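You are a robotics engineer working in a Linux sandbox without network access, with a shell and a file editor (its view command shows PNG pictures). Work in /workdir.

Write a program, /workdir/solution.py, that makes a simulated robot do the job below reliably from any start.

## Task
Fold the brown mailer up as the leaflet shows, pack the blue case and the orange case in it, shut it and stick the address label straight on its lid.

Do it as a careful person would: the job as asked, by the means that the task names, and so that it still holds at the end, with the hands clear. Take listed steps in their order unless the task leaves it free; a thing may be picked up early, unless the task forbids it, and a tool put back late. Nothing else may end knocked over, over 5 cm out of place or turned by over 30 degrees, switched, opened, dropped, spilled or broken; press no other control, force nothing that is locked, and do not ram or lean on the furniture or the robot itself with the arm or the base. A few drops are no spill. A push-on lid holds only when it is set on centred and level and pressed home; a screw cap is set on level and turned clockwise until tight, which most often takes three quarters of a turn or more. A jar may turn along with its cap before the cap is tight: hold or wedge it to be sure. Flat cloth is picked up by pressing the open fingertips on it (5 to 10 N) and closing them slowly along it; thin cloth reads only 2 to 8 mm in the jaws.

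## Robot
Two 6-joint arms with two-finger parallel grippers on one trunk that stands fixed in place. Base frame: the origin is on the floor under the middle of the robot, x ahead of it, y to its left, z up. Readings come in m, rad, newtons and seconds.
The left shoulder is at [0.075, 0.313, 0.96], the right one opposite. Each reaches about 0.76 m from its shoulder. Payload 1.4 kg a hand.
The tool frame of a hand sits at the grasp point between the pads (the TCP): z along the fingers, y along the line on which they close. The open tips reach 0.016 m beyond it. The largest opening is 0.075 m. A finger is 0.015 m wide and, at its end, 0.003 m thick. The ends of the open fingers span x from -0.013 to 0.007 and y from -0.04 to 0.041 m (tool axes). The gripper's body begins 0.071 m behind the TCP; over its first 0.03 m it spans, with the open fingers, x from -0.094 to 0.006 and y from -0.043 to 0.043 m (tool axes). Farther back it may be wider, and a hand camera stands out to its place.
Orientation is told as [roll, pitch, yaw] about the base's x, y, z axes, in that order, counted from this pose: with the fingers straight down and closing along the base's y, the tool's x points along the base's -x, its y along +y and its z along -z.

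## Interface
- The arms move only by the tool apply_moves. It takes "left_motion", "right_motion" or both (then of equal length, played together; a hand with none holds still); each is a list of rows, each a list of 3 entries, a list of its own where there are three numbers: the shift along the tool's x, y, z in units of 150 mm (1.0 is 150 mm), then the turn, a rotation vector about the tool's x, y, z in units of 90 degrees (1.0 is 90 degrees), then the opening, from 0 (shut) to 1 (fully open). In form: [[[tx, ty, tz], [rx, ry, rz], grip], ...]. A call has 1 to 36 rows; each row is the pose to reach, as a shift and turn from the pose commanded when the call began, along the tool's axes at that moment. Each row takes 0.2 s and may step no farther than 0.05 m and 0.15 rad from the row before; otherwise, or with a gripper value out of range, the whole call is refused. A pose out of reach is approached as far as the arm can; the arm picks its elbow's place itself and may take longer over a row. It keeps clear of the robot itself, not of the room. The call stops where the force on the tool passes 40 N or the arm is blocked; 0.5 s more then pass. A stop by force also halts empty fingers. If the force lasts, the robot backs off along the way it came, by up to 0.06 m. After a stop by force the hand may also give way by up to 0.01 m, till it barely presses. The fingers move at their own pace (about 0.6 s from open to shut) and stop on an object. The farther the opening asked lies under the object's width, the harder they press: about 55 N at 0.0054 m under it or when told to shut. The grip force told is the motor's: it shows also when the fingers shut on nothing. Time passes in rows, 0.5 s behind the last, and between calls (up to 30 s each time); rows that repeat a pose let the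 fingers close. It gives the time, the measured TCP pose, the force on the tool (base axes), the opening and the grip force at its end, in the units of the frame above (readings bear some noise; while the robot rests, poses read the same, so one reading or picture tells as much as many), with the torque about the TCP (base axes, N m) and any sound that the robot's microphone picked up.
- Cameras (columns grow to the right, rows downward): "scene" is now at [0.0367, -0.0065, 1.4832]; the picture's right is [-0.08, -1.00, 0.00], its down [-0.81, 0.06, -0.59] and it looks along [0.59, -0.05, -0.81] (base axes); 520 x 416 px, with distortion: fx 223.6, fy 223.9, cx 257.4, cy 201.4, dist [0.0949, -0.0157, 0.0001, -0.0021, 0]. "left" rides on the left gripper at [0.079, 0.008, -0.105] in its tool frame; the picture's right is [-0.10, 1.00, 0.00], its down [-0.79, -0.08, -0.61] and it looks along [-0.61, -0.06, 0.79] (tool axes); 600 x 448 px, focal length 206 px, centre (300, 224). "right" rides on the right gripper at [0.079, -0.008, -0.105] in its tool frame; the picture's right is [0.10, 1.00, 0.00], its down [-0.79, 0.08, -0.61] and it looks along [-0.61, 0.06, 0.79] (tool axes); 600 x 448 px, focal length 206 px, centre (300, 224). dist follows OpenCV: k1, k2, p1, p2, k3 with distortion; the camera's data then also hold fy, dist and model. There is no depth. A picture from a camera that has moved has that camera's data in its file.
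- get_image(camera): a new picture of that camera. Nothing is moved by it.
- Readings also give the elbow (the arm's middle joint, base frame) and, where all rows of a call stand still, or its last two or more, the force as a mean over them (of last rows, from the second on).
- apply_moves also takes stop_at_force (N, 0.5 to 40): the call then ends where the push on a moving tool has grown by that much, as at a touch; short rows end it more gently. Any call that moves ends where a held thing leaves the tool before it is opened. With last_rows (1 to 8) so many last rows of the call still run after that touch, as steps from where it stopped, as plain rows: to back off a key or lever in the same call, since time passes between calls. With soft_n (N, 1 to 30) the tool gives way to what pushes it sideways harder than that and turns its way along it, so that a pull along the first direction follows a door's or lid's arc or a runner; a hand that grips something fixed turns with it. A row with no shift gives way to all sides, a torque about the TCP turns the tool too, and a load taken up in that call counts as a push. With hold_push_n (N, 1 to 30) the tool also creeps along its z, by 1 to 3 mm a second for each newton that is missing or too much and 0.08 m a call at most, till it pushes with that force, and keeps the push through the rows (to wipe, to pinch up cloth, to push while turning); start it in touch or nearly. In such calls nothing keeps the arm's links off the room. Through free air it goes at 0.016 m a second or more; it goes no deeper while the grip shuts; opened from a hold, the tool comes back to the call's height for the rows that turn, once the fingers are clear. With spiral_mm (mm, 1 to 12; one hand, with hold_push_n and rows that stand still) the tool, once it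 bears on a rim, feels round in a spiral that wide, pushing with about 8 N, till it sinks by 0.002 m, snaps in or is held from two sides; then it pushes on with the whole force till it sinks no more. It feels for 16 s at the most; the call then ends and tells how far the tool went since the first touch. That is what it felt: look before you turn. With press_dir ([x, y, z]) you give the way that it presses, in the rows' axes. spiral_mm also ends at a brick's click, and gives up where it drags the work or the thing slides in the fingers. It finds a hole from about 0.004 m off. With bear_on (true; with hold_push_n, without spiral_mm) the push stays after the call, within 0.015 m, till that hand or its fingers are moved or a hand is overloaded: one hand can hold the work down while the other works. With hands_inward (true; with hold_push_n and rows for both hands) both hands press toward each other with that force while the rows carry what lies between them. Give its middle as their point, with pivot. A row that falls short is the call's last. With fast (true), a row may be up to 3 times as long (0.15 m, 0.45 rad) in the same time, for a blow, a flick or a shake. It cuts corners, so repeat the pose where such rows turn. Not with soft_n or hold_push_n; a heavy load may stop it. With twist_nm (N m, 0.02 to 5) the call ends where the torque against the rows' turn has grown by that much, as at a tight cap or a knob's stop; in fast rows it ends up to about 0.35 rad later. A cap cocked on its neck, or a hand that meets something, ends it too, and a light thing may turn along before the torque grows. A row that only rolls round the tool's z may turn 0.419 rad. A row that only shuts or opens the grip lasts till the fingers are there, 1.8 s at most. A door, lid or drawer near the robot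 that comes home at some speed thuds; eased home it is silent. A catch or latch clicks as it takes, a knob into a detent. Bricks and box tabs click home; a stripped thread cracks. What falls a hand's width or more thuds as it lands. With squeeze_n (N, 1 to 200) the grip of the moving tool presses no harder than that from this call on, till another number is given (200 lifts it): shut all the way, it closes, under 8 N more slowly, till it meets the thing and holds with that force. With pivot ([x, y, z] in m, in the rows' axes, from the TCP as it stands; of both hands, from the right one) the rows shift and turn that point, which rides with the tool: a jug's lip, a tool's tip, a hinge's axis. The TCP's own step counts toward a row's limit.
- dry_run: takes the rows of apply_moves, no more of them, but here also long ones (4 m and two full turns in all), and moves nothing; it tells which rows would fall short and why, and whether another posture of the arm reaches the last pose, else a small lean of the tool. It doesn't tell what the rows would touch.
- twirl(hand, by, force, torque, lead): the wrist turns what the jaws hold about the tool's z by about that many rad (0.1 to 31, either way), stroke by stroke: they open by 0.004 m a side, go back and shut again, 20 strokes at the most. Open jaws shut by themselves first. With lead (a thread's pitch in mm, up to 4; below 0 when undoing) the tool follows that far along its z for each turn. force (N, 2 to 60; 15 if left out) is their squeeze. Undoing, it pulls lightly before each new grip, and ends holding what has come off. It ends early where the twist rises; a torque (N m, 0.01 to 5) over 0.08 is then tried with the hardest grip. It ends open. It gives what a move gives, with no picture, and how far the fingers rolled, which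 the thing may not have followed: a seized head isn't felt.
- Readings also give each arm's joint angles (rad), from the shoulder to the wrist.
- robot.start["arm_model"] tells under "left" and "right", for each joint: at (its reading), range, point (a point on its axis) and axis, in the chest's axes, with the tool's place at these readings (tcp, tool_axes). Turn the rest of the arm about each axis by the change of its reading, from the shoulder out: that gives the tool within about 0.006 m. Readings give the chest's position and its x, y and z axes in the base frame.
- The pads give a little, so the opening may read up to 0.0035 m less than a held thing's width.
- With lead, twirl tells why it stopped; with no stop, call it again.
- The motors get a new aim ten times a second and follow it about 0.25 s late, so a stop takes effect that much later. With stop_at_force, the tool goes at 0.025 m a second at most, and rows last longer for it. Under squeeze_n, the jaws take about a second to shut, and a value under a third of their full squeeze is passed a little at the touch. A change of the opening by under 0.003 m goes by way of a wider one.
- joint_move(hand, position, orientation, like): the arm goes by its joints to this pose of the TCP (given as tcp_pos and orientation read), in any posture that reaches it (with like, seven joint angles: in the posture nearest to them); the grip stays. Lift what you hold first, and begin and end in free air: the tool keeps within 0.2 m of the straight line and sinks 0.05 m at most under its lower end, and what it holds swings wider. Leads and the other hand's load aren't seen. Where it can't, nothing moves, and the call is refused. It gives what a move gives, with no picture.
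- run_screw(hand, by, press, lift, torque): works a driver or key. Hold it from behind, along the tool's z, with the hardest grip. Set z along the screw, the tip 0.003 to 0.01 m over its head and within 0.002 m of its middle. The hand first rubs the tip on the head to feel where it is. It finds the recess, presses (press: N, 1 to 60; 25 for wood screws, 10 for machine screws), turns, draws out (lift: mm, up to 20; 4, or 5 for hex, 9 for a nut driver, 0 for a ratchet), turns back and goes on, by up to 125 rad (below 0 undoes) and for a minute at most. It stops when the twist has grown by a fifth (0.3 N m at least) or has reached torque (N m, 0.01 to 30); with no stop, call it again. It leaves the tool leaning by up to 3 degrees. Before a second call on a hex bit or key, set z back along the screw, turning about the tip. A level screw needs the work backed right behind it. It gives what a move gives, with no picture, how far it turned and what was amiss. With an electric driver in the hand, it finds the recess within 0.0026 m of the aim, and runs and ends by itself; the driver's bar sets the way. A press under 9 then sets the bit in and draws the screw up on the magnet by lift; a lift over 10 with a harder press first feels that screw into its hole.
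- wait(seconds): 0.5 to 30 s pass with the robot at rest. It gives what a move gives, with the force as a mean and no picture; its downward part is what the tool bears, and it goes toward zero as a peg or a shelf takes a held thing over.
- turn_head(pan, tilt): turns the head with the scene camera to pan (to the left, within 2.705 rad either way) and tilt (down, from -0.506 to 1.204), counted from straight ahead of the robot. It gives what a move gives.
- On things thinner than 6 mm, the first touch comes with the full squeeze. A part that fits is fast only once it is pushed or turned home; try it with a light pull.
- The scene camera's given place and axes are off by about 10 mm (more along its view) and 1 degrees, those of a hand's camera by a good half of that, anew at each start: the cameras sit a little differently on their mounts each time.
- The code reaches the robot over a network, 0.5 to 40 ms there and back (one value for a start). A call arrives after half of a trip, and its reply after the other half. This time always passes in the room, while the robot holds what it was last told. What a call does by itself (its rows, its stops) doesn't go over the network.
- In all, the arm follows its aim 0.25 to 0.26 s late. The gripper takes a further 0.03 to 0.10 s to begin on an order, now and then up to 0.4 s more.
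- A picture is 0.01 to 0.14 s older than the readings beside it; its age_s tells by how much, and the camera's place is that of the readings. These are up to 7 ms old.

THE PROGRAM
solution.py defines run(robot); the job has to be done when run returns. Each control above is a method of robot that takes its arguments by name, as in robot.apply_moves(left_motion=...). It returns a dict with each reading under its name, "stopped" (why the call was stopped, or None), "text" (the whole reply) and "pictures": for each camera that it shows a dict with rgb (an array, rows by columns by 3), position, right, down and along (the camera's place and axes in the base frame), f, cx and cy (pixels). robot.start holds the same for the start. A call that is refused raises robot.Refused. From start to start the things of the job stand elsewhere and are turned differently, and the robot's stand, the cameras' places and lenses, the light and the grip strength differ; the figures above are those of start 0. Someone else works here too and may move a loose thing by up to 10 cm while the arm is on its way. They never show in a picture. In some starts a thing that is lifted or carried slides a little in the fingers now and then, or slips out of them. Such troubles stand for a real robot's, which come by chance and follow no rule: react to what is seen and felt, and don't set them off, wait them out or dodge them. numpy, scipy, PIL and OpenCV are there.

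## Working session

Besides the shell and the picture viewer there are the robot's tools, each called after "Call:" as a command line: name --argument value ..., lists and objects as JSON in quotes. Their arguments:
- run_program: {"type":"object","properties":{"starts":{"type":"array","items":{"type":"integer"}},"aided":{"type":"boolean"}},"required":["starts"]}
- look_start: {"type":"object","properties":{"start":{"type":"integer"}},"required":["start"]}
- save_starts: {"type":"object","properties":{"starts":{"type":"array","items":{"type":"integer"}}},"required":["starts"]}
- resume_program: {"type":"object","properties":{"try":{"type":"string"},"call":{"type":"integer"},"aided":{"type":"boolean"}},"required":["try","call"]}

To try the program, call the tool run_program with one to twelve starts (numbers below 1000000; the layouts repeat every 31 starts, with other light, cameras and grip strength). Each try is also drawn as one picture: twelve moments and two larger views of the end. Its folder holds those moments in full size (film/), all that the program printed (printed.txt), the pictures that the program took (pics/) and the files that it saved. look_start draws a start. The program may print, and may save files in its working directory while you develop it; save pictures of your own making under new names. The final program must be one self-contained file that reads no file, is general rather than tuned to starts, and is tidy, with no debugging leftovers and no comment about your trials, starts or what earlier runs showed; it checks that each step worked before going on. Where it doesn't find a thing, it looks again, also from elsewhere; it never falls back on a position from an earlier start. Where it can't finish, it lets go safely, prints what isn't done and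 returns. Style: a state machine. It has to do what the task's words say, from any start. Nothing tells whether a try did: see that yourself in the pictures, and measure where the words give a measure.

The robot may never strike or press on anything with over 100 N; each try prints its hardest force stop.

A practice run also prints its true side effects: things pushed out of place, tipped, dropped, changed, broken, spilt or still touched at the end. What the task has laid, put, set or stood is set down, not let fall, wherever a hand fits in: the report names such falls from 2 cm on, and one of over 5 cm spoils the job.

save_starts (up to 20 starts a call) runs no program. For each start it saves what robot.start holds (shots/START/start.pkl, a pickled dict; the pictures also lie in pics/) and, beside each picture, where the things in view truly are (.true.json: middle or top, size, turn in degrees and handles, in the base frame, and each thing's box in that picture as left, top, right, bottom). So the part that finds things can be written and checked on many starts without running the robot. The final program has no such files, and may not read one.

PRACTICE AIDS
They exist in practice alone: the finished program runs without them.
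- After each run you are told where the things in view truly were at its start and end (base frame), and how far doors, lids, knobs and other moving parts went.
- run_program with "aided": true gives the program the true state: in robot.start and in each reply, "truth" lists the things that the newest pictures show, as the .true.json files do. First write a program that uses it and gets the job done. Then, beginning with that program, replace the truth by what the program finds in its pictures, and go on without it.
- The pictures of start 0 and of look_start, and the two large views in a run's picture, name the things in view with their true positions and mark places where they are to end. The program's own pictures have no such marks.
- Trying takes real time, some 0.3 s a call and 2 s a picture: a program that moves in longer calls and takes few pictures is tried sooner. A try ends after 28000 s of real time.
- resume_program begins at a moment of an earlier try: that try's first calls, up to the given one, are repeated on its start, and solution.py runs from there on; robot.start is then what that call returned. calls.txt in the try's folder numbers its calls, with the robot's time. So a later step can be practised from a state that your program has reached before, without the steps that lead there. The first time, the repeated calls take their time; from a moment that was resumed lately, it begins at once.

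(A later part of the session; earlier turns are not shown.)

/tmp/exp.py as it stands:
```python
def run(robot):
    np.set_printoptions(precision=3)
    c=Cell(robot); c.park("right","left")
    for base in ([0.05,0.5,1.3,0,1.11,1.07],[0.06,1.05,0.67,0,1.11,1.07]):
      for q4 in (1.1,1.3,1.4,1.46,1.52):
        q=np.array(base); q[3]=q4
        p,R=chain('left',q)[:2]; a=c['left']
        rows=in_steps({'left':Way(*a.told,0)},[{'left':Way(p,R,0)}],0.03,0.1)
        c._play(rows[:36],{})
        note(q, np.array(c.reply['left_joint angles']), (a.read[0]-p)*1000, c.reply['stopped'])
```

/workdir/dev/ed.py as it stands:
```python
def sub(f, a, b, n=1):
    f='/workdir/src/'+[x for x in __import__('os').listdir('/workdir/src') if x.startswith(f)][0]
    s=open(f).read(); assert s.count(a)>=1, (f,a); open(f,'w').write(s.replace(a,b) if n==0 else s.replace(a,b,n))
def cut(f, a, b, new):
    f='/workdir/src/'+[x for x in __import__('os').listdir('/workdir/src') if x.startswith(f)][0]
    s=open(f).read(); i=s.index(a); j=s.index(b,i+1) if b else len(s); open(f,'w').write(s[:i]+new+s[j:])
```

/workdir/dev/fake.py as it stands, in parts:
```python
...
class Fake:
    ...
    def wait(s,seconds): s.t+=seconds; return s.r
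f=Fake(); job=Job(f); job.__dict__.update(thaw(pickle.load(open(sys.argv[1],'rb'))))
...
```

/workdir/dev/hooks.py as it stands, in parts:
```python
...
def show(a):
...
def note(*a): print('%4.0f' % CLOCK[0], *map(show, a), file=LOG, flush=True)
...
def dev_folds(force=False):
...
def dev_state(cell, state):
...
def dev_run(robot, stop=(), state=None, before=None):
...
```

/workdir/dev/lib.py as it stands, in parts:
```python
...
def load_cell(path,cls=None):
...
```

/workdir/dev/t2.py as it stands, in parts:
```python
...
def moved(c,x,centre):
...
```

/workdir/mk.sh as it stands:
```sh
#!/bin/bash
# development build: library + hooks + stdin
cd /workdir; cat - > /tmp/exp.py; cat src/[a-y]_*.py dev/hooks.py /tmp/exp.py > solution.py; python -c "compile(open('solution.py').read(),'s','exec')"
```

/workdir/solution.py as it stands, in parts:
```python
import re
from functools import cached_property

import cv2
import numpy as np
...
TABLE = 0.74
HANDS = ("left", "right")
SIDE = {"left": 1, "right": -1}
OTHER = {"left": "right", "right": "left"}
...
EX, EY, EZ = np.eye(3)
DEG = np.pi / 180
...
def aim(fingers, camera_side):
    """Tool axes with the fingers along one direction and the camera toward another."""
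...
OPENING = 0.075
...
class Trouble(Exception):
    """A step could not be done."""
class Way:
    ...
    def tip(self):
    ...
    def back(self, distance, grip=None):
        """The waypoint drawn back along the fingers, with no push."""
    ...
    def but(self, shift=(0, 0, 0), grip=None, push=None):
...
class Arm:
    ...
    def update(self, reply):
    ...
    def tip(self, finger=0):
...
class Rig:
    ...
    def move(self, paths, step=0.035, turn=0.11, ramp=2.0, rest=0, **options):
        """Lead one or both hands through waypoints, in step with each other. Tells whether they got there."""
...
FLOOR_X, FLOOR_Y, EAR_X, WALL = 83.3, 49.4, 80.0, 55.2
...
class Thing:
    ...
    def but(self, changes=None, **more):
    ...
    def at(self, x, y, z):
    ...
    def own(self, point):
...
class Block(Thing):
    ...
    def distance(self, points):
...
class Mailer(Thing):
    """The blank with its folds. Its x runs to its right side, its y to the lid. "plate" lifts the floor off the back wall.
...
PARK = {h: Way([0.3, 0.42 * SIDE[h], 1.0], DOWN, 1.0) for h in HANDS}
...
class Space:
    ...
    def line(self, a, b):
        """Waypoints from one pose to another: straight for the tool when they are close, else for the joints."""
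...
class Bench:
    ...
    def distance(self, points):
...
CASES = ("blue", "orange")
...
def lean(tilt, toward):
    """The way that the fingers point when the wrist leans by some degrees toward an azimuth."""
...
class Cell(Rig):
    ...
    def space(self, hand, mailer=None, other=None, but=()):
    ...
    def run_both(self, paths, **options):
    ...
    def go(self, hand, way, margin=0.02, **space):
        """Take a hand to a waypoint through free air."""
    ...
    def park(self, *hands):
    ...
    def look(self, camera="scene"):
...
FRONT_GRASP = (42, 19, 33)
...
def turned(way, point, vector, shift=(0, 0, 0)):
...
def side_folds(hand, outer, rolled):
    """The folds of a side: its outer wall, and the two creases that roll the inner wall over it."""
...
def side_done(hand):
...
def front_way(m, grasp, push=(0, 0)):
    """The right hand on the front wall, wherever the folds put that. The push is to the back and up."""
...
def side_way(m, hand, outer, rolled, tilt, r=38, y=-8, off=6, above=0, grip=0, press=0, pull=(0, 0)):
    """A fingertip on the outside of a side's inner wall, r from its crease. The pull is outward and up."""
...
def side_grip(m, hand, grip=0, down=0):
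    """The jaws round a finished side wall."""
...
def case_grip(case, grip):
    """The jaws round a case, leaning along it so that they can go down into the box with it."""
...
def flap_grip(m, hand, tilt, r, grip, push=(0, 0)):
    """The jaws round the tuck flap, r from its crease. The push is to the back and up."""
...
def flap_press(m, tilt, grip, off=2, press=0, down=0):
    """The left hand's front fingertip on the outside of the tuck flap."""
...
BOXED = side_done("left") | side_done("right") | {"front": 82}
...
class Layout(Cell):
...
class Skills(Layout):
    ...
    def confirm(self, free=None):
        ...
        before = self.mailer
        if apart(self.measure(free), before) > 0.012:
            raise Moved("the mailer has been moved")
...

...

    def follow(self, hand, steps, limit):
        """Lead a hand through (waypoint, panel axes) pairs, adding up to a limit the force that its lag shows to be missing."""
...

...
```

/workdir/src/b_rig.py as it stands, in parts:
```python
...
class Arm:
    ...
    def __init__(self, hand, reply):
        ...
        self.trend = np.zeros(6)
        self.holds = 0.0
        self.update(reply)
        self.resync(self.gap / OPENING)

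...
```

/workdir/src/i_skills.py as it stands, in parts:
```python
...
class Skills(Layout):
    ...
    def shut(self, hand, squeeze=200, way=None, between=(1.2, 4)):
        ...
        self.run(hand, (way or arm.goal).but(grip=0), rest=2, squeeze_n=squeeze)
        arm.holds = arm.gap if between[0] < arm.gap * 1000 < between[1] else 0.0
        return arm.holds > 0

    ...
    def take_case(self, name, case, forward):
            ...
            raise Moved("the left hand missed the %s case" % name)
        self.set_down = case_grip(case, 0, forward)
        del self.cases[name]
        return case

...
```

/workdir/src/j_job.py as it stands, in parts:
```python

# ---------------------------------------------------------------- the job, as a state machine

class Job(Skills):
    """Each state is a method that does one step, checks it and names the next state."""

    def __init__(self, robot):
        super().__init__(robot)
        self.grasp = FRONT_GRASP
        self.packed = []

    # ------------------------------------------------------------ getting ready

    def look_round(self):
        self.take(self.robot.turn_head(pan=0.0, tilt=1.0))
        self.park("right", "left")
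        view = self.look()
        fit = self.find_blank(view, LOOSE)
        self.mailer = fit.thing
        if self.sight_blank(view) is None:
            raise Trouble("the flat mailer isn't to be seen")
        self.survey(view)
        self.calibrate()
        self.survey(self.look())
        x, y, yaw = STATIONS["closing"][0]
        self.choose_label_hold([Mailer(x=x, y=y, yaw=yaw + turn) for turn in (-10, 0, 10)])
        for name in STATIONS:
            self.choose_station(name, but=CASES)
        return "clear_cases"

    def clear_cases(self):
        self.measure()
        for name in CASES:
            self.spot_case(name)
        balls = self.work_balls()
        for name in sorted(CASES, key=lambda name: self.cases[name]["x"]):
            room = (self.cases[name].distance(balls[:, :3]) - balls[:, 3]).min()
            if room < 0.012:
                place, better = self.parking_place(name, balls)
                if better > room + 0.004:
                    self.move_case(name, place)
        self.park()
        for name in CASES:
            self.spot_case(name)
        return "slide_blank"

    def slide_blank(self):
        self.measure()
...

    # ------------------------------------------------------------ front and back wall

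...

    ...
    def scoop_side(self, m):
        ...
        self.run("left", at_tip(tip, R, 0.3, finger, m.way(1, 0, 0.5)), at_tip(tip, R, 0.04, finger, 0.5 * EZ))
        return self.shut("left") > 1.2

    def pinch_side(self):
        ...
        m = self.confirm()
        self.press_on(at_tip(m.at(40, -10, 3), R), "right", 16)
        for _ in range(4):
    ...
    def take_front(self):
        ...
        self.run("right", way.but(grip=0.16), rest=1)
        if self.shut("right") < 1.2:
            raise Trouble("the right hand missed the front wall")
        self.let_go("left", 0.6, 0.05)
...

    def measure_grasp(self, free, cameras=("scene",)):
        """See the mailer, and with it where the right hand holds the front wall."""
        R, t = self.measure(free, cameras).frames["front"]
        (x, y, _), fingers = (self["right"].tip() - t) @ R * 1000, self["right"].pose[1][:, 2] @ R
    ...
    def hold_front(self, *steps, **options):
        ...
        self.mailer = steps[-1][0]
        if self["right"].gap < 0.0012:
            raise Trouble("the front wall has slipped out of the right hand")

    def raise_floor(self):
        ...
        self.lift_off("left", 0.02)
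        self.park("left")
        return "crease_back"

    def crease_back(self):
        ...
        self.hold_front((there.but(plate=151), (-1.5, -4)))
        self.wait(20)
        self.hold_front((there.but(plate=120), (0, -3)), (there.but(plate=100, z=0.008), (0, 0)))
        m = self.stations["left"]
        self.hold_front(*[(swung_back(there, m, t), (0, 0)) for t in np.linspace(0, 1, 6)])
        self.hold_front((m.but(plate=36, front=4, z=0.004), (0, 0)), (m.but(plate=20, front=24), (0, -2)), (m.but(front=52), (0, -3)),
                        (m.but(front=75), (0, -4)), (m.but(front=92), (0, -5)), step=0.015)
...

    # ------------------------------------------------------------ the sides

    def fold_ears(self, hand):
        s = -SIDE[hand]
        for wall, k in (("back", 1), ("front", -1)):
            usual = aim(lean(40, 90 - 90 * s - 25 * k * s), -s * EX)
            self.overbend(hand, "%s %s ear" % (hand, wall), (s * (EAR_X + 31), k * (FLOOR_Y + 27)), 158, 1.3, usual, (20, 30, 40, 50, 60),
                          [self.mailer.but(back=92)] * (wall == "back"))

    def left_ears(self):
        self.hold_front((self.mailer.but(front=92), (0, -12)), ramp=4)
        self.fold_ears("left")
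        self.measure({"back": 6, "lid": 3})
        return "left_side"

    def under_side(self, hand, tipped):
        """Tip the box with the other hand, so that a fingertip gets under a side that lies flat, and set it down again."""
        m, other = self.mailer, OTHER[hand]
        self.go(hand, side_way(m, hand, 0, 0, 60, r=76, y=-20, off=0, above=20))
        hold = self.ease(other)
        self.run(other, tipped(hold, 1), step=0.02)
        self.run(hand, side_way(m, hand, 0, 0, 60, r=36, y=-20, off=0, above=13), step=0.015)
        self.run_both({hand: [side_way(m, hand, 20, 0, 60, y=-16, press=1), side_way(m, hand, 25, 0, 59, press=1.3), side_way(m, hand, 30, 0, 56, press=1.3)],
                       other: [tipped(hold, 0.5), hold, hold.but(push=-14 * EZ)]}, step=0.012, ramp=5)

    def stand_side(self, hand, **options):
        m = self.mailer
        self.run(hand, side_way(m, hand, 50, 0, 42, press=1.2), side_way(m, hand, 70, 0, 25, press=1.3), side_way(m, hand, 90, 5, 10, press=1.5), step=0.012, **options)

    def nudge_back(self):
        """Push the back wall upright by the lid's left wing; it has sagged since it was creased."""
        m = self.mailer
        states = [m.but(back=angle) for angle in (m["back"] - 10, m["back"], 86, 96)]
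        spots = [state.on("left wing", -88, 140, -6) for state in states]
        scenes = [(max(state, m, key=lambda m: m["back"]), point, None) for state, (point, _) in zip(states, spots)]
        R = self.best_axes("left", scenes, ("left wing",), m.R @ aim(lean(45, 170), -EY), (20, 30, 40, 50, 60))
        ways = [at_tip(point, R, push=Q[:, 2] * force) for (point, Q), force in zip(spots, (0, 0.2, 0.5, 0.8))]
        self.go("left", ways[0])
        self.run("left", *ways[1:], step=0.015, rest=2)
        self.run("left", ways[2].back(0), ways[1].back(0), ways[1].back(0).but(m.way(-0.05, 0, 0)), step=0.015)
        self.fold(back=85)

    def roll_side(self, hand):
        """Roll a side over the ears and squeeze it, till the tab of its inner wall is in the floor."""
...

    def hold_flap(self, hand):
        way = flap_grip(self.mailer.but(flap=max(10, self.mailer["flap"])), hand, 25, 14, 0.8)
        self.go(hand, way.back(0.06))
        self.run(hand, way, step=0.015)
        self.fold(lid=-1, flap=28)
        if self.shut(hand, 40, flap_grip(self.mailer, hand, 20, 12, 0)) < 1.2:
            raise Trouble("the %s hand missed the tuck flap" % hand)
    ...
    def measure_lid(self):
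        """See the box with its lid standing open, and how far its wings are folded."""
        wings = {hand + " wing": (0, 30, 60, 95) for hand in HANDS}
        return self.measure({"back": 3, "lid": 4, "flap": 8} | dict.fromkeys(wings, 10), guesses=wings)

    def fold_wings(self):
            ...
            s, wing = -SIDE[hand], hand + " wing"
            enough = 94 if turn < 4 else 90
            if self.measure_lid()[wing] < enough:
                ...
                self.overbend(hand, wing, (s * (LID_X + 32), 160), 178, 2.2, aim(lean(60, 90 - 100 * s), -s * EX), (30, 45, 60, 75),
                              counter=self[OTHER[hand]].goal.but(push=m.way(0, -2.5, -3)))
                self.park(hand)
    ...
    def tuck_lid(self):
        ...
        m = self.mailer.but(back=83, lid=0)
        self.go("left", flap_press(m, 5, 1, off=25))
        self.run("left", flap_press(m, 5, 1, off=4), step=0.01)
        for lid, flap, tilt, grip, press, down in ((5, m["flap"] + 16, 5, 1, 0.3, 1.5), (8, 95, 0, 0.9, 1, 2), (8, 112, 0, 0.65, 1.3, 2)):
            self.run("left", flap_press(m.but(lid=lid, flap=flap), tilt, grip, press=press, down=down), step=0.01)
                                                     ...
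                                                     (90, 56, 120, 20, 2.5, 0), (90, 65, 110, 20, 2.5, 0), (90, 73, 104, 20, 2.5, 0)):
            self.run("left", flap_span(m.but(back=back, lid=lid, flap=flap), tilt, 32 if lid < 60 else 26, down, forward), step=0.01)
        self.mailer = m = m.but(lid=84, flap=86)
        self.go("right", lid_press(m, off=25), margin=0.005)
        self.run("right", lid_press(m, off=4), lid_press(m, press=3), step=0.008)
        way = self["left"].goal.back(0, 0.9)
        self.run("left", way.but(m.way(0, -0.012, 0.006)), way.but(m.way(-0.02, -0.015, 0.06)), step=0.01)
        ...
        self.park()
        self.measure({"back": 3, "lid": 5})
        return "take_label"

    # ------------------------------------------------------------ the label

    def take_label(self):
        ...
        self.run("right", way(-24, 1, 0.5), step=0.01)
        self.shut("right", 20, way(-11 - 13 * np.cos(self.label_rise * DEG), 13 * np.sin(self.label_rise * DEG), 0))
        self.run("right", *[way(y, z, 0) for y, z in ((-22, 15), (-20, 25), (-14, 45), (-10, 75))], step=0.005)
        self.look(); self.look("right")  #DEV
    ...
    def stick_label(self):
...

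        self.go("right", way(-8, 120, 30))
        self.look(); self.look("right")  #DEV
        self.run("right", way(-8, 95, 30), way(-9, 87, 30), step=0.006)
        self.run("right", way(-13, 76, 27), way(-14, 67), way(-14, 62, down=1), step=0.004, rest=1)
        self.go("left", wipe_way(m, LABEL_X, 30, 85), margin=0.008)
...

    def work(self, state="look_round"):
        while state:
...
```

```bash
cd /workdir; cp src/j_job.py /tmp/j_old.py; cat > /tmp/e.py <<'EOF'
exec(open('/workdir/dev/ed.py').read())
sub('b', "        self.holds = 0.0\n        self.update(reply)", "        self.holds, self.taken_at = 0.0, None\n        self.update(reply)")
sub('i', '''    def __init__(self, robot):
        super().__init__(robot)
        self.set_down = None

''', '')
sub('i', "        arm.holds = arm.gap if between[0] < arm.gap * 1000 < between[1] else 0.0\n", "        arm.holds, arm.taken_at = arm.gap * (between[0] < arm.gap * 1000 < between[1]), arm.goal\n")
sub('i', "        self.set_down = case_grip(case, 0, forward)\n", "")
sub('i', '''    def follow(self, hand, steps, limit):''', '''    def clear_hands(self):
        """Lower what the left hand has lifted to where it was taken from, and draw both hands back."""
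        arm = self["left"]
        if arm.holds and arm.goal.p[2] > arm.taken_at.p[2] + 0.015:
            self.withdraw("right")
            far = np.linalg.norm((arm.goal.p - arm.taken_at.p)[:2]) > 0.02
            high = arm.goal.but(EZ * far * max(0, TABLE + 0.085 - arm.goal.tip[2]), push=(0, 0, 0))
            over = arm.taken_at.but(EZ * (high.tip - arm.taken_at.tip))
            self.move({"left": [high, *self.space("left").line(high, over), arm.taken_at]}, step=0.02)
        for hand in sorted(HANDS, key=lambda hand: self[hand].holds):
            self.withdraw(hand)

    def follow(self, hand, steps, limit):''')

J = open('/workdir/src/j_job.py').read()
def between(a, b): return J[J.index(a):J.index(b)]
head = '''

# ---------------------------------------------------------------- the job, as a state machine

# For each state that sorts things out after a failure, the states that it serves.
REVIEWS = {
    "look_round": (),
    "review_blank": ("clear_cases", "slide_blank", "pinch_side", "take_front"),
    "review_front": ("raise_floor", "crease_back", "stand_front"),
    "review_side": ("fold_ears", "lift_side", "roll_side", "seat_side", "swap_hands"),
    "review_box": ("place_box", "pack", "fold_wings", "bend_flap", "tuck_lid", "check_lid"),
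    "review_label": ("take_label", "stick_label", "check_label")}
TRIES = 4
PARTS = ("left side", "right side", "blue case", "orange case", "lid", "label")


class Job(Skills):
    """Each state is a method that does one step, checks it and names the next state."""

    def __init__(self, robot):
        super().__init__(robot)
        self.grasp = FRONT_GRASP
        self.side = "left"
        self.done = set()

    def work(self, state="look_round"):
        failures = Counter()
        while state:
            dev_state(self, state)  #DEV
            try:
                state = getattr(self, state)()
            except (Trouble, self.robot.Refused) as trouble:
                dev_trouble(self, trouble)  #DEV
                failures[state, self.side] += 1
                if failures[state, self.side] == TRIES:
                    return self.give_up(trouble)
                state = next(review for review, states in REVIEWS.items() if state in (review, *states))

    def give_up(self, trouble):
        for _ in range(2):
            with suppress(Trouble, self.robot.Refused):
                self.clear_hands()
        note("GAVE UP")  #DEV
        print("Stopped, as %s. Not done: %s." % (trouble, ", ".join(part for part in PARTS if part not in self.done)))

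'''
ready = between('    # ------------------------------------------------------------ getting ready', '    def clear_cases(self)') + '''    def clear_cases(self):
        """Take the cases out of the room that the folding needs."""
        self.measure()
        for name in CASES:
            self.spot_case(name)
        balls = self.work_balls()
        for name in sorted(CASES, key=lambda name: self.cases[name]["x"]):
            room = (self.cases[name].distance(balls[:, :3]) - balls[:, 3]).min()
            if room < 0.012:
                self.move_case(name, balls, room)
        self.park()
        for name in CASES:
            self.spot_case(name)
        return "slide_blank"

''' + between('    def slide_blank(self)', '    # ------------------------------------------------------------ front and back wall') + '''    def review_blank(self):
        self.clear_hands()
        self.mailer = Mailer(x=self.mailer["x"], y=self.mailer["y"], yaw=self.mailer["yaw"])
        return "clear_cases"

'''
front = between('    # ------------------------------------------------------------ front and back wall', '    # ------------------------------------------------------------ the sides')
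def rep(text, a, b):
    assert text.count(a) == 1, (text.count(a), a)
    return text.replace(a, b)
front = rep(front, 'return self.shut("left") > 1.2', 'return self.shut("left")')
front = rep(front, '"right", 16)', '"right", 14)')
front = rep(front, '''        if self.shut("right") < 1.2:
''', '''        if not self.shut("right"):
''')
front = rep(front, 'free, cameras=("scene",)):', 'free):')
front = rep(front, 'self.measure(free, cameras)', 'self.measure(free)')
front = rep(front, '''        if self["right"].gap < 0.0012:
            raise Trouble("the front wall has slipped out of the right hand")
''', '')
front = rep(front, '''        self.park("left")
        return "crease_back"''', '''        self.done.add("floor")
        self.park("left")
        return "crease_back"''')
front = rep(front, '''        self.wait(20)
''', '''        self.wait(20)
        self.done.add("back")
''')
front = front[:front.index('        self.hold_front((m.but(plate=36, front=4')] + '''        return "stand_front"

    def stand_front(self):
        """Lay the floor on the table, which leaves the back wall standing, and fold the front wall up."""
        m = self.mailer.but({name: self.stations["left"][name] for name in ("x", "y", "z", "yaw", "roll", "pitch", "plate", "back")})
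        self.hold_front((m.but(plate=36, front=4, z=0.004), (0, 0)), (m.but(plate=20, front=24), (0, -2)),
                        (m.but(front=52), (0, -3)), (m.but(front=75), (0, -4)), (m.but(front=92), (0, -5)), step=0.015)
        self.fold(back=78, front=90)
        self.measure_grasp({"back": 8, "lid": 3, "front": 3})
        return "fold_ears"

    def review_front(self):
        """Take the front wall again if it was lost and stands off the table."""
        self.withdraw("left")
        if not self["right"].holds:
            self.withdraw("right")
            self.fold(z=0, roll=0, pitch=0, propped=0)
            stances = [{"plate": 0, "back": 0}] + [{"plate": a * on_lid, "back": a * (1 - on_lid)} for a in (25, 50, 75) for on_lid in (0, 1)]
            m = self.measure({"plate": 8, "back": 8, "front": 10}, [stances, [{"front": a} for a in (0, 30, 55)]])
            way = front_way(m, FRONT_GRASP)
            if way.tip[2] < TABLE + 0.012:
                return "review_blank"
            self.go("right", way.back(0.05, 0.5))
            self.run("right", way.but(grip=0.5), step=0.015)
            if not self.shut("right"):
                raise Trouble("the right hand missed the front wall")
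            self.grasp = FRONT_GRASP
        return "stand_front" if "back" in self.done else "crease_back" if "floor" in self.done else "raise_floor"

'''
sides = '''    # ------------------------------------------------------------ the sides

    def fold_ears(self):
        """Fold in the two ears of a side, while the other hand presses the box onto the table."""
        hand, s = self.side, -SIDE[self.side]
        self.run(OTHER[hand], self[OTHER[hand]].goal.but(push=-12 * EZ), ramp=4)
        for wall, k, spot in (("back", 1, (35, 17)), ("front", -1, (31, 27))):
            ear = "%s %s ear" % (hand, wall)
            if ear not in self.done:
                usual = aim(lean(40, 90 - 90 * s - 25 * k * s), -s * EX)
                self.overbend(hand, ear, (s * (EAR_X + spot[0]), k * (FLOOR_Y + spot[1])), 158, 40 / spot[0], usual,
                              (20, 30, 40, 50, 60), [self.mailer.but(back=92)] * (wall == "back"))
                self.done.add(ear)
        self.measure({"back": 5, "lid": 3})
        return "lift_side"

    def lift_side(self):
        """Tip the box with the other hand, so that a fingertip gets under a side that lies flat, and set it down again."""
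        m, hand, other = self.mailer, self.side, OTHER[self.side]
        self.go(hand, side_way(m, hand, 0, 0, 60, r=76, y=-20, off=0, above=20))
        hold = self.ease(other)

        def tipped(share):
            if hand == "left":
                return hold.but(EZ * 0.04 * share)
            return turned(hold, m.at(-85, 0, 0), m.way(0, -12 * DEG * share, 0)).but(push=-3 * EZ)

        self.run(other, tipped(1), step=0.02)
        self.run(hand, side_way(m, hand, 0, 0, 60, r=36, y=-20, off=0, above=13), step=0.015)
        lifts = [side_way(m, hand, 20, 0, 60, y=-16, press=1), side_way(m, hand, 25, 0, 59, press=1.3), side_way(m, hand, 30, 0, 56, press=1.3)]
        self.run_both({hand: lifts, other: [tipped(0.5), hold, hold.but(push=-14 * EZ)]}, step=0.012, ramp=5)
        self.fold(side_folds(hand, 30, 0))
        m = self.measure({"back": 4, hand + " outer": 10, hand + " inner": 8})
        self.run(hand, side_way(m, hand, 50, 0, 42, press=1.2), step=0.012)
        if hand == "left":
            self.stand_side(rest=3)
            self.run(hand, side_way(m, hand, 60, 0, 30), side_way(m, hand, 35, 0, 50), side_way(m, hand, 35, 0, 50, r=80), step=0.015)
            self.fold(side_folds(hand, 50, 0))
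            self.nudge_back()
            self.meet_side()
        return "roll_side"

    def stand_side(self, **options):
        m, hand = self.mailer, self.side
        self.run(hand, side_way(m, hand, 70, 0, 25, press=1.3), side_way(m, hand, 90, 5, 10, press=1.5), step=0.012, **options)

    def meet_side(self):
        """Bring a fingertip to the outside of a side that stands off the table."""
        m, hand = self.mailer, self.side
        outer, rolled = m[hand + " outer"], m[hand + " top"] + m[hand + " inner"]
        if rolled > 45:
            self.go(hand, side_way(m, hand, outer, rolled, 5, r=34, off=25))
        else:
            self.go(hand, side_way(m, hand, outer - 15, 0, 50, r=80))
            self.run(hand, side_way(m, hand, outer - 15, 0, 50))
            self.run(hand, side_way(m, hand, 50, 0, 42, press=1.2), step=0.012)

''' + between('    def nudge_back(self)', '    def roll_side(self, hand)') + '''    def roll_side(self):
        """Roll the inner wall of a side over the ears and down into the box."""
        m, hand = self.mailer, self.side
        begun = m[hand + " top"] + m[hand + " inner"]
        if begun <= 45:
            self.stand_side()
            self.run(hand, side_way(m, hand, 92, 30, 5, r=36, off=4, press=2), step=0.012)
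        for rolled, r, outside, pull in ((60, 34, 0, (-2, -2)), (80, 34, 18, (-1.5, -3)), (95, 34, 16, (-1.5, -3.5)),
                                         (112, 34, 12, (-1.5, -4)), (128, 35, 2, (-1, -4)), (150, 39, 2, (0, -2)), (162, 44, 2, (0, -1))):
            inside = abs(m.own(side_way(m, hand, 92, rolled, 0, r, off=0).tip)[0])
            grip = (85 + outside - inside) / 75 if outside else 0.6
            self.run(hand, side_way(m, hand, 92, rolled, 0, r, off=0, grip=grip, pull=pull), step=0.012)
        self.fold(side_done(hand))
        return "seat_side"

    def seat_side(self):
        """Squeeze a rolled side lightly and stroke it downward, till the tab of its inner wall clicks into the floor."""
        hand, clicks = self.side, self.clicks
        way = side_grip(self.mailer, hand).but(EZ * 0.003)
        for squeeze, lift in ((20, 0), (35, 0.002), (50, 0.004)):
            self.run(hand, way.but(EZ * lift), rest=6, squeeze_n=squeeze, step=0.005)
            width = self[hand].gap
            note('grip', self.reply[hand + '_grip_force'])  #DEV
            if width < 0.013:
                break
            self.run(hand, way.but(EZ * lift, width / OPENING + 0.12), rest=1)
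        if not 0.005 < width < 0.014:
            raise Trouble("the %s side didn't roll over" % hand)
        for pinch in (0.0002, 0.0006, 0.001):
            light = way.but(grip=(width - pinch) / OPENING)
            self.run(hand, light.but(grip=0.18), light, rest=3, squeeze_n=200)
            self.run(hand, light.but(push=-14 * EZ), light.but(-EZ * 0.011, push=-14 * EZ), ramp=4, step=0.003, rest=2)
            self.run(hand, light.but(-EZ * 0.008), ramp=8)
            self.run(hand, way.but(-EZ * 0.008, grip=0.18), rest=1)
            self.run(hand, way.but(grip=0.18), step=0.005)
            if self.clicks > clicks:
                self.done.add(hand + " side")
                return "swap_hands" if hand == "left" else "place_box"
        raise Trouble("the tab of the %s side didn't click home" % hand)

    def swap_hands(self):
        """Hold the box by its finished side, and carry it to where the right hand has room."""
        if not self.shut("left", 50, side_grip(self.mailer, "left"), (5, 16)):
            raise Trouble("the left hand didn't get hold of the side wall")
        self.side = "right"
        if not self.parked("right"):
            self.let_go("right", 0.25, 0.07)
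            self.go("right", PARK["right"].but([0.05, 0.12, 0]))
        self.fold(front=83)
        self.carry_box(self.stations["right"])
        self.measure({"back": 3, "lid": 3})
        return "fold_ears"

    def review_side(self):
        """See how far a side has got, and take hold of the box again if it was lost."""
        hand, holder = self.side, OTHER[self.side]
        self.withdraw(hand)
        if self[holder].holds:
            self.ease(holder)
        else:
            self.withdraw(holder)
        stages = [side_folds(hand, *folds) for folds in ((3, 0), (30, 0), (50, 0), (52, 60), (60, 110), (90, 180))]
        m = self.measure({"back": 6, "lid": 3, hand + " outer": 8, hand + " inner": 12}, [stages])
        if not self[holder].holds and hand + " side" not in self.done and hand == "left":
            return "review_front"
        if not self[holder].holds or hand + " side" in self.done:
            self.take_side()
            return "swap_hands"
        if hand + " front ear" not in self.done or m[hand + " outer"] < 25:
            return "fold_ears"
        if m[hand + " top"] + m[hand + " inner"] > 150:
            self.go(hand, side_grip(m, hand, 0.5).back(0.075))
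            self.run(hand, side_grip(m, hand, 0.5).but(EZ * 0.003), step=0.015)
            return "seat_side"
        if hand == "left" and m["back"] < 82:
            self.nudge_back()
        self.meet_side()
        return "roll_side"

    # ------------------------------------------------------------ packing and closing

    def place_box(self):
        """Carry the box to where it is packed and shut."""
        if not self.parked("right"):
            self.let_go("right", 0.4, 0.08)
            self.park("right")
        self.fold(BOXED)
        self.choose_station("closing")
        self.carry_box(self.stations["closing"])
        self.let_go("left", 0.45, 0.08)
        return "pack"

    def pack(self):
        """Lay the cases side by side into the box."""
        for _ in range(6):
            self.park()
            self.measure({"back": 3, "lid": 3})
            view = self.look()
            inside = {name: self.case_in_box(name, view) for name in CASES}
            self.done -= {name + " case" for name in CASES}
            self.done |= {name + " case" for name in CASES if inside[name] is not None}
            outside = [name for name in CASES if inside[name] is None]
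            if not outside:
                return "fold_wings"
            for name in outside:
                self.spot_case(name)
            name = max(outside, key=lambda name: self.case_hold(name, self.cases[name], [PACKING_LEAN])[2])
            room = self.case_hold(name, self.cases[name], [PACKING_LEAN])[2]
            if room < 0.002:
                rim = rim_points(self.mailer)
                self.move_case(name, np.c_[rim, np.full(len(rim), 0.02)], room)
            taken = [x for x in inside.values() if x is not None]
            self.pack_case(name, -30 * np.sign(taken[0]) if taken else 30)
        raise Trouble("the cases don't stay in the box")

'''
close = between('    def hold_flap(self, hand)', '    # ------------------------------------------------------------ the label')
close = rep(close, '''        self.go(hand, way.back(0.06))
''', '''        self.go(hand, way.back(0.06))
        self.confirm({"back": 3, "lid": 4, "flap": 8})
''')
close = rep(close, 'if self.shut(hand, 40, flap_grip(self.mailer, hand, 20, 12, 0)) < 1.2:', 'if not self.shut(hand, 40, flap_grip(self.mailer, hand, 20, 12, 0)):')
close = rep(close, '''        wings = {hand + " wing": (0, 30, 60, 95) for hand in HANDS}
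        return self.measure({"back": 3, "lid": 4, "flap": 8} | dict.fromkeys(wings, 10), guesses=wings)''',
'''        wings = [hand + " wing" for hand in HANDS]
        return self.measure({"back": 3, "lid": 4, "flap": 8} | dict.fromkeys(wings, 10),
                            [[{wing: angle} for angle in (0, 30, 60, 95)] for wing in wings])''')
close = rep(close, 'm.way(0, -2.5, -3)', 'm.way(0, -3.5, -3)')
close = rep(close, 'enough = 94 if', 'enough = 95 if')
close = rep(close, '''        self.go("left", flap_press(m, 5, 1, off=25))
''', '''        self.go("left", flap_press(m, 5, 1, off=25))
        self.confirm({"back": 3, "lid": 4, "flap": 8})
''')
close = rep(close, '''32 if lid < 60 else 26, down, forward), step=0.01)
''', '''32 if lid < 60 else 26, down, forward), step=0.01)
            if lid >= 45 and self.lag("left") > 0.02:
                self.fold(back=88, lid=lid - 20, flap=90)
                raise Trouble("the lid catches on the box")
''')
close = close[:close.index('        self.measure({"back": 3, "lid": 5})\n        return "take_label"')] + '''        return "check_lid"

    def check_lid(self):
        """Look at the lid from the side, to see that it has stayed down."""
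        m = self.measure({"back": 3})
        self.go("left", side_view(m))
        self.measure({"z": 0.004, "back": 2, "lid": 6}, [[{"lid": angle} for angle in (45, 60, 75, 90)]], "left")
        lid, self.mailer = self.mailer["lid"] + self.mailer["back"] - 90, m
        self.park("left")
        if lid < 80 and False:  #DEV
            raise Trouble("the lid doesn't stay shut")
        self.done.add("lid")
        return "take_label"

    def review_box(self):
        """See how the box stands, and fetch it if it has been moved."""
        self.clear_hands()
        lids = [{"lid": angle} for angle in (0, 20, 40, 55)]
        m = self.measure({"back": 3, "lid": 6, "flap": 12}, [lids, [{"flap": angle} for angle in (8, 56, 85)]])
        if apart(m, self.stations["closing"]) > 0.03:
            self.take_side()
            return "place_box"
        return "pack" if m["lid"] < 15 else "fold_wings"

'''
label = between('    # ------------------------------------------------------------ the label', '    def work(self')
label = rep(label, '''        self.shut("right", 20, way(-11 - 13 * np.cos(self.label_rise * DEG), 13 * np.sin(self.label_rise * DEG), 0))
''', '''        self.shut("right", 20, way(-11 - 13 * np.cos(self.label_rise * DEG), 13 * np.sin(self.label_rise * DEG), 0), (1, 1))
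''')
label = rep(label, '''        self.go("right", way(-8, 120, 30))
        self.look(); self.look("right")  #DEV
''', '''        self.go("right", way(-8, 120, 30))
        self.go("left", side_view(m))
        self.look(); self.look("left")  #DEV
''')
label = rep(label, '''        self.look()
        return None
''', '''        return "check_label"

    def check_label(self):
        self.look()
        self.done.add("label")
        return None

    def review_label(self):
        raise Trouble("no review yet")
''')
open('/workdir/src/j_job.py', 'w').write(head + ready + front + sides + close + label.rstrip() + '\n')
sub('a', "import re\nfrom functools", "import re\nfrom collections import Counter\nfrom contextlib import suppress\nfrom functools")
EOF
python /tmp/e.py && cat >> dev/hooks.py <<'EOF'
def dev_trouble(job, e):
    note('TROUBLE', repr(e)[:150], [(f.name, f.lineno) for f in traceback.extract_tb(e.__traceback__)][1:], dev_folds(True))
EOF
./mk.sh <<'E'
def run(robot): dev_run(robot)
E
python -m pyflakes solution.py 2>/dev/null | head; cat dev/fake.py | head -50; cat dev/st.py
```

```text
# kinematic smoke test: no physics, no perception.  usage: fake.py RUNDIR/at_STATE.pkl | shot number
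import sys; sys.path.insert(0,'/workdir/dev')
from lib import *
os.makedirs('/tmp/fake',exist_ok=True); os.chdir('/tmp/fake')
class Fake:
    class Refused(Exception): pass
    def __init__(s): s.start=pickle.load(open('/workdir/shots/13/start.pkl','rb')); s.r=dict(s.start,text='',stopped=None); s.t=0
    def apply_moves(s,**k):
        s.r=dict(s.r)
        for h in HANDS:
            if h+'_motion' in k:
                rows=k[h+'_motion']; assert len(rows)<=36; t,r,g=rows[-1]; p,R=job[h].told
                s.r[h+'_tcp_pos']=p+R@t*0.15; s.r[h+'_orientation']=Rotation.from_matrix(R@rot(np.array(r)*np.pi/2)@DOWN).as_euler('xyz')
                names=[f.name for f in traceback.extract_stack()]
                if g>0: s.r[h+'_finger_gap']=g*.075
                elif 'squeeze_n' in k: s.r[h+'_finger_gap']=.044 if 'take_case' in names else .009 if {'roll_side','take_side','swap_hands'}&set(names) else .0023
                elif job[h].goal.grip>0: s.r[h+'_finger_gap']=0.
                if 'roll_side' in names: job.clicks+=1
        s.t+=0.2*len(rows)+0.5; s.r['time']=s.t; return s.r
    def turn_head(s,**k): return s.r
    def wait(s,seconds): s.t+=seconds; return s.r
f=Fake(); job=Job(f); job.__dict__.update(thaw(pickle.load(open(sys.argv[1],'rb'))))
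for h in HANDS:
    f.r[h+'_tcp_pos']=job[h].read[0]; f.r[h+'_orientation']=Rotation.from_matrix(job[h].read[1]@DOWN).as_euler('xyz'); f.r[h+'_finger_gap']=job[h].gap
Job.look=lambda s,camera='scene':None; Job.measure=lambda s,*a,**k:s.mailer; Job.spot_case=lambda s,n:None; Job.check_case=lambda s,n,c:c; Job.find_case=lambda s,*a:None
Job.find_label=lambda s,v:None
def mg(s,*a): pass
Job.measure_grasp=mg
_Fit=Fit; import lib
class Fit(_Fit):
    def __init__(s,t,*a): s.thing=t; s.count=99; s.share=1; s.spread={}
lib.Fit=Fit
def dev_moved(rig,paths,ok):
    names=[f.name for f in traceback.extract_stack() if f.name not in ('run','run_both','move','dev_moved','work','<module>')]
    for h,path in paths.items():
        sp=rig.space(h,but=('mailer',)); G=[sp.gaps(w) for w in path]; n,g=min(((n,g) for x in G for n,g in x.items() if n!='table'),key=lambda a:a[1])
        if g<0.003: note('   tight',names[-1],h,n,'%.0f'%(g*1000))
def dev_state(cell,state): note('STATE',state,'cpu %.0f'%time.process_time()) if V else None
V=len(sys.argv)>3
if not V:
    _note=note
    def note(*a):
        if a[0].strip() in('tight','FAIL','DONE','station','parking','pull','slide path') or (a[0]=='axes' and int(a[3].split()[1])<5): _note(*a)
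lib.dev_moved=dev_moved; lib.dev_state=dev_state; lib.note=note; lib.dev_reply=lambda *a:None
if not job.__dict__.get('stations'):
    for name in STATIONS: job.choose_station(name,but=CASES)
try: job.work(sys.argv[2]); note('DONE','cpu %.0f'%time.process_time())
except Exception as e: note('FAIL',repr(e),[(f.name,f.lineno) for f in traceback.extract_tb(e.__traceback__)][2:])
exec(open('/workdir/dev/lib.py').read())
def cells(pattern='/workdir/runs/*/at_clear_cases.pkl'):
    best={}
    for f in sorted(glob.glob(pattern)):
        r,s=f.split('/')[-2].split('_start')
        if int(r)>=78: best[int(s)%31]=f
    for s,f in sorted(best.items()):
        c=load_cell(f); c.bench.levels=[(h,c.bench.signed_distance(d<=0)) for h,d in c.bench.levels]
        if not getattr(c,'label_hold',None): c.label_hold=(0,1)
        yield s,c
def why(c,name,m):
    o=[]; things=c.obstacles(CASES)
    for k,(mm,ways) in enumerate(c.scenes(name,m)):
        for h,w in ways.items():
            o.append((0.012+0.15*c[h].joint_margin(w) if c[h].joint_margin(w)>0 else c[h].joint_margin(w),h[0]+'J%d'%k))
            o+=[(g,h[0]+n[:3]+str(k)) for n,g in Space(c[h],things).gaps(w).items() if n not in('table','joints')]
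        o+=[(t.distance(rim_points(mm,.04)).min(),'m'+n[:3]+str(k)) for n,t in things.items()]
    o.sort(); seen=[]; 
    return ' '.join('%s %.0f'%(n,g*1e3) for g,n in o if g<0.015 and not (n[:-1] in seen or seen.append(n[:-1])))
if __name__=='__main__':
    note=lambda *a:None
    for s,c in cells():
        for name in sys.argv[1:]:
            c.choose_station(name,but=CASES); m=c.stations[name]; print(s,name,show(m),why(c,name,m),end=' | ')
        print()
```

```bash
cd /workdir; cat > /tmp/t.py <<'EOF'
exec(open('/workdir/dev/lib.py').read())
for f in sorted(glob.glob('/workdir/runs/097*/at_clear_cases.pkl')):
    c=load_cell(f); m=c.stations['closing'].but(SHUT); c.mailer=m; c.cases={}
    w=side_view(m); g=c.space('left',other=label_way(m,c.label_hold,(LABEL_X,-8,120),0,30)).gaps(w)
    at,ax=c.camera_at('left',w.p,w.R)
    px=lambda p:((lambda o:(o[:2]/o[2]*206+[300,224]).round())((p-at)@ax))
    print(f[-33:-19],show(m),{k:round(v*1e3) for k,v in g.items() if v<0.03},m.own(at).round(),px(m.at(0,0,58)),px(m.at(-80,-50,58)),px(m.at(18,0,120)))
EOF
python /tmp/t.py
```

```text
uns/097_start0 <x 485 y 110 yaw -78 back 90 front 88 lid 90 flap 90> {'table': 27} [-208.  -69.  136.] [196. 123.] [233.  67.] [112. 136.]
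uns/097_start1 <x 485 y 110 yaw -78 back 90 front 88 lid 90 flap 90> {'table': 27} [-212.  -74.  133.] [194. 125.] [229.  73.] [111. 136.]
ns/097_start10 <x 470 y 60 yaw -64 back 90 front 88 lid 90 flap 90> {'table': 27} [-224.  -77.  135.] [193. 125.] [224.  77.] [115. 136.]
ns/097_start11 <x 485 y 110 yaw -85 back 90 front 88 lid 90 flap 90> {'table': 27} [-211.  -65.  132.] [190. 120.] [224.  59.] [103. 131.]
uns/097_start2 <x 485 y 85 yaw -78 back 90 front 88 lid 90 flap 90> {'table': 27, 'bench': 29} [-210.  -65.  130.] [192. 121.] [226.  61.] [105. 132.]
uns/097_start3 <x 485 y 35 yaw -71 back 90 front 88 lid 90 flap 90> {'table': 27, 'bench': 19} [-214.  -75.  141.] [204. 126.] [241.  76.] [126. 137.]
uns/097_start4 <x 470 y 85 yaw -78 back 90 front 88 lid 90 flap 90> {'table': 27} [-212.  -63.  135.] [191. 110.] [227.  47.] [104. 120.]
uns/097_start5 <x 470 y 85 yaw -78 back 90 front 88 lid 90 flap 90> {'table': 27} [-216.  -65.  139.] [194. 115.] [230.  55.] [110. 125.]
uns/097_start6 <x 470 y 85 yaw -78 back 90 front 88 lid 90 flap 90> {'table': 27} [-216.  -71.  133.] [189. 120.] [222.  66.] [106. 132.]
uns/097_start7 <x 485 y 85 yaw -78 back 90 front 88 lid 90 flap 90> {'table': 27} [-206.  -63.  132.] [190. 112.] [227.  48.] [101. 124.]
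uns/097_start8 <x 485 y 60 yaw -71 back 90 front 88 lid 90 flap 90> {'table': 27} [-214.  -67.  142.] [200. 118.] [237.  61.] [119. 129.]
uns/097_start9 <x 485 y 110 yaw -78 back 90 front 88 lid 90 flap 90> {'table': 27} [-212.  -74.  137.] [194. 126.] [230.  75.] [111. 138.]
```

```bash
cd /workdir; cat > /tmp/run.py <<'E'
_check_lid = Job.check_lid
def check_lid(self):
    m = self.mailer
    try: return _check_lid(self)
    except Trouble as e:
        note('check_lid', e); self.mailer = m; self.park(); return 'take_label'
Job.check_lid = check_lid
def run(robot): dev_run(robot)
E
./mk.sh < /tmp/run.py
```

```text
(no output)
```

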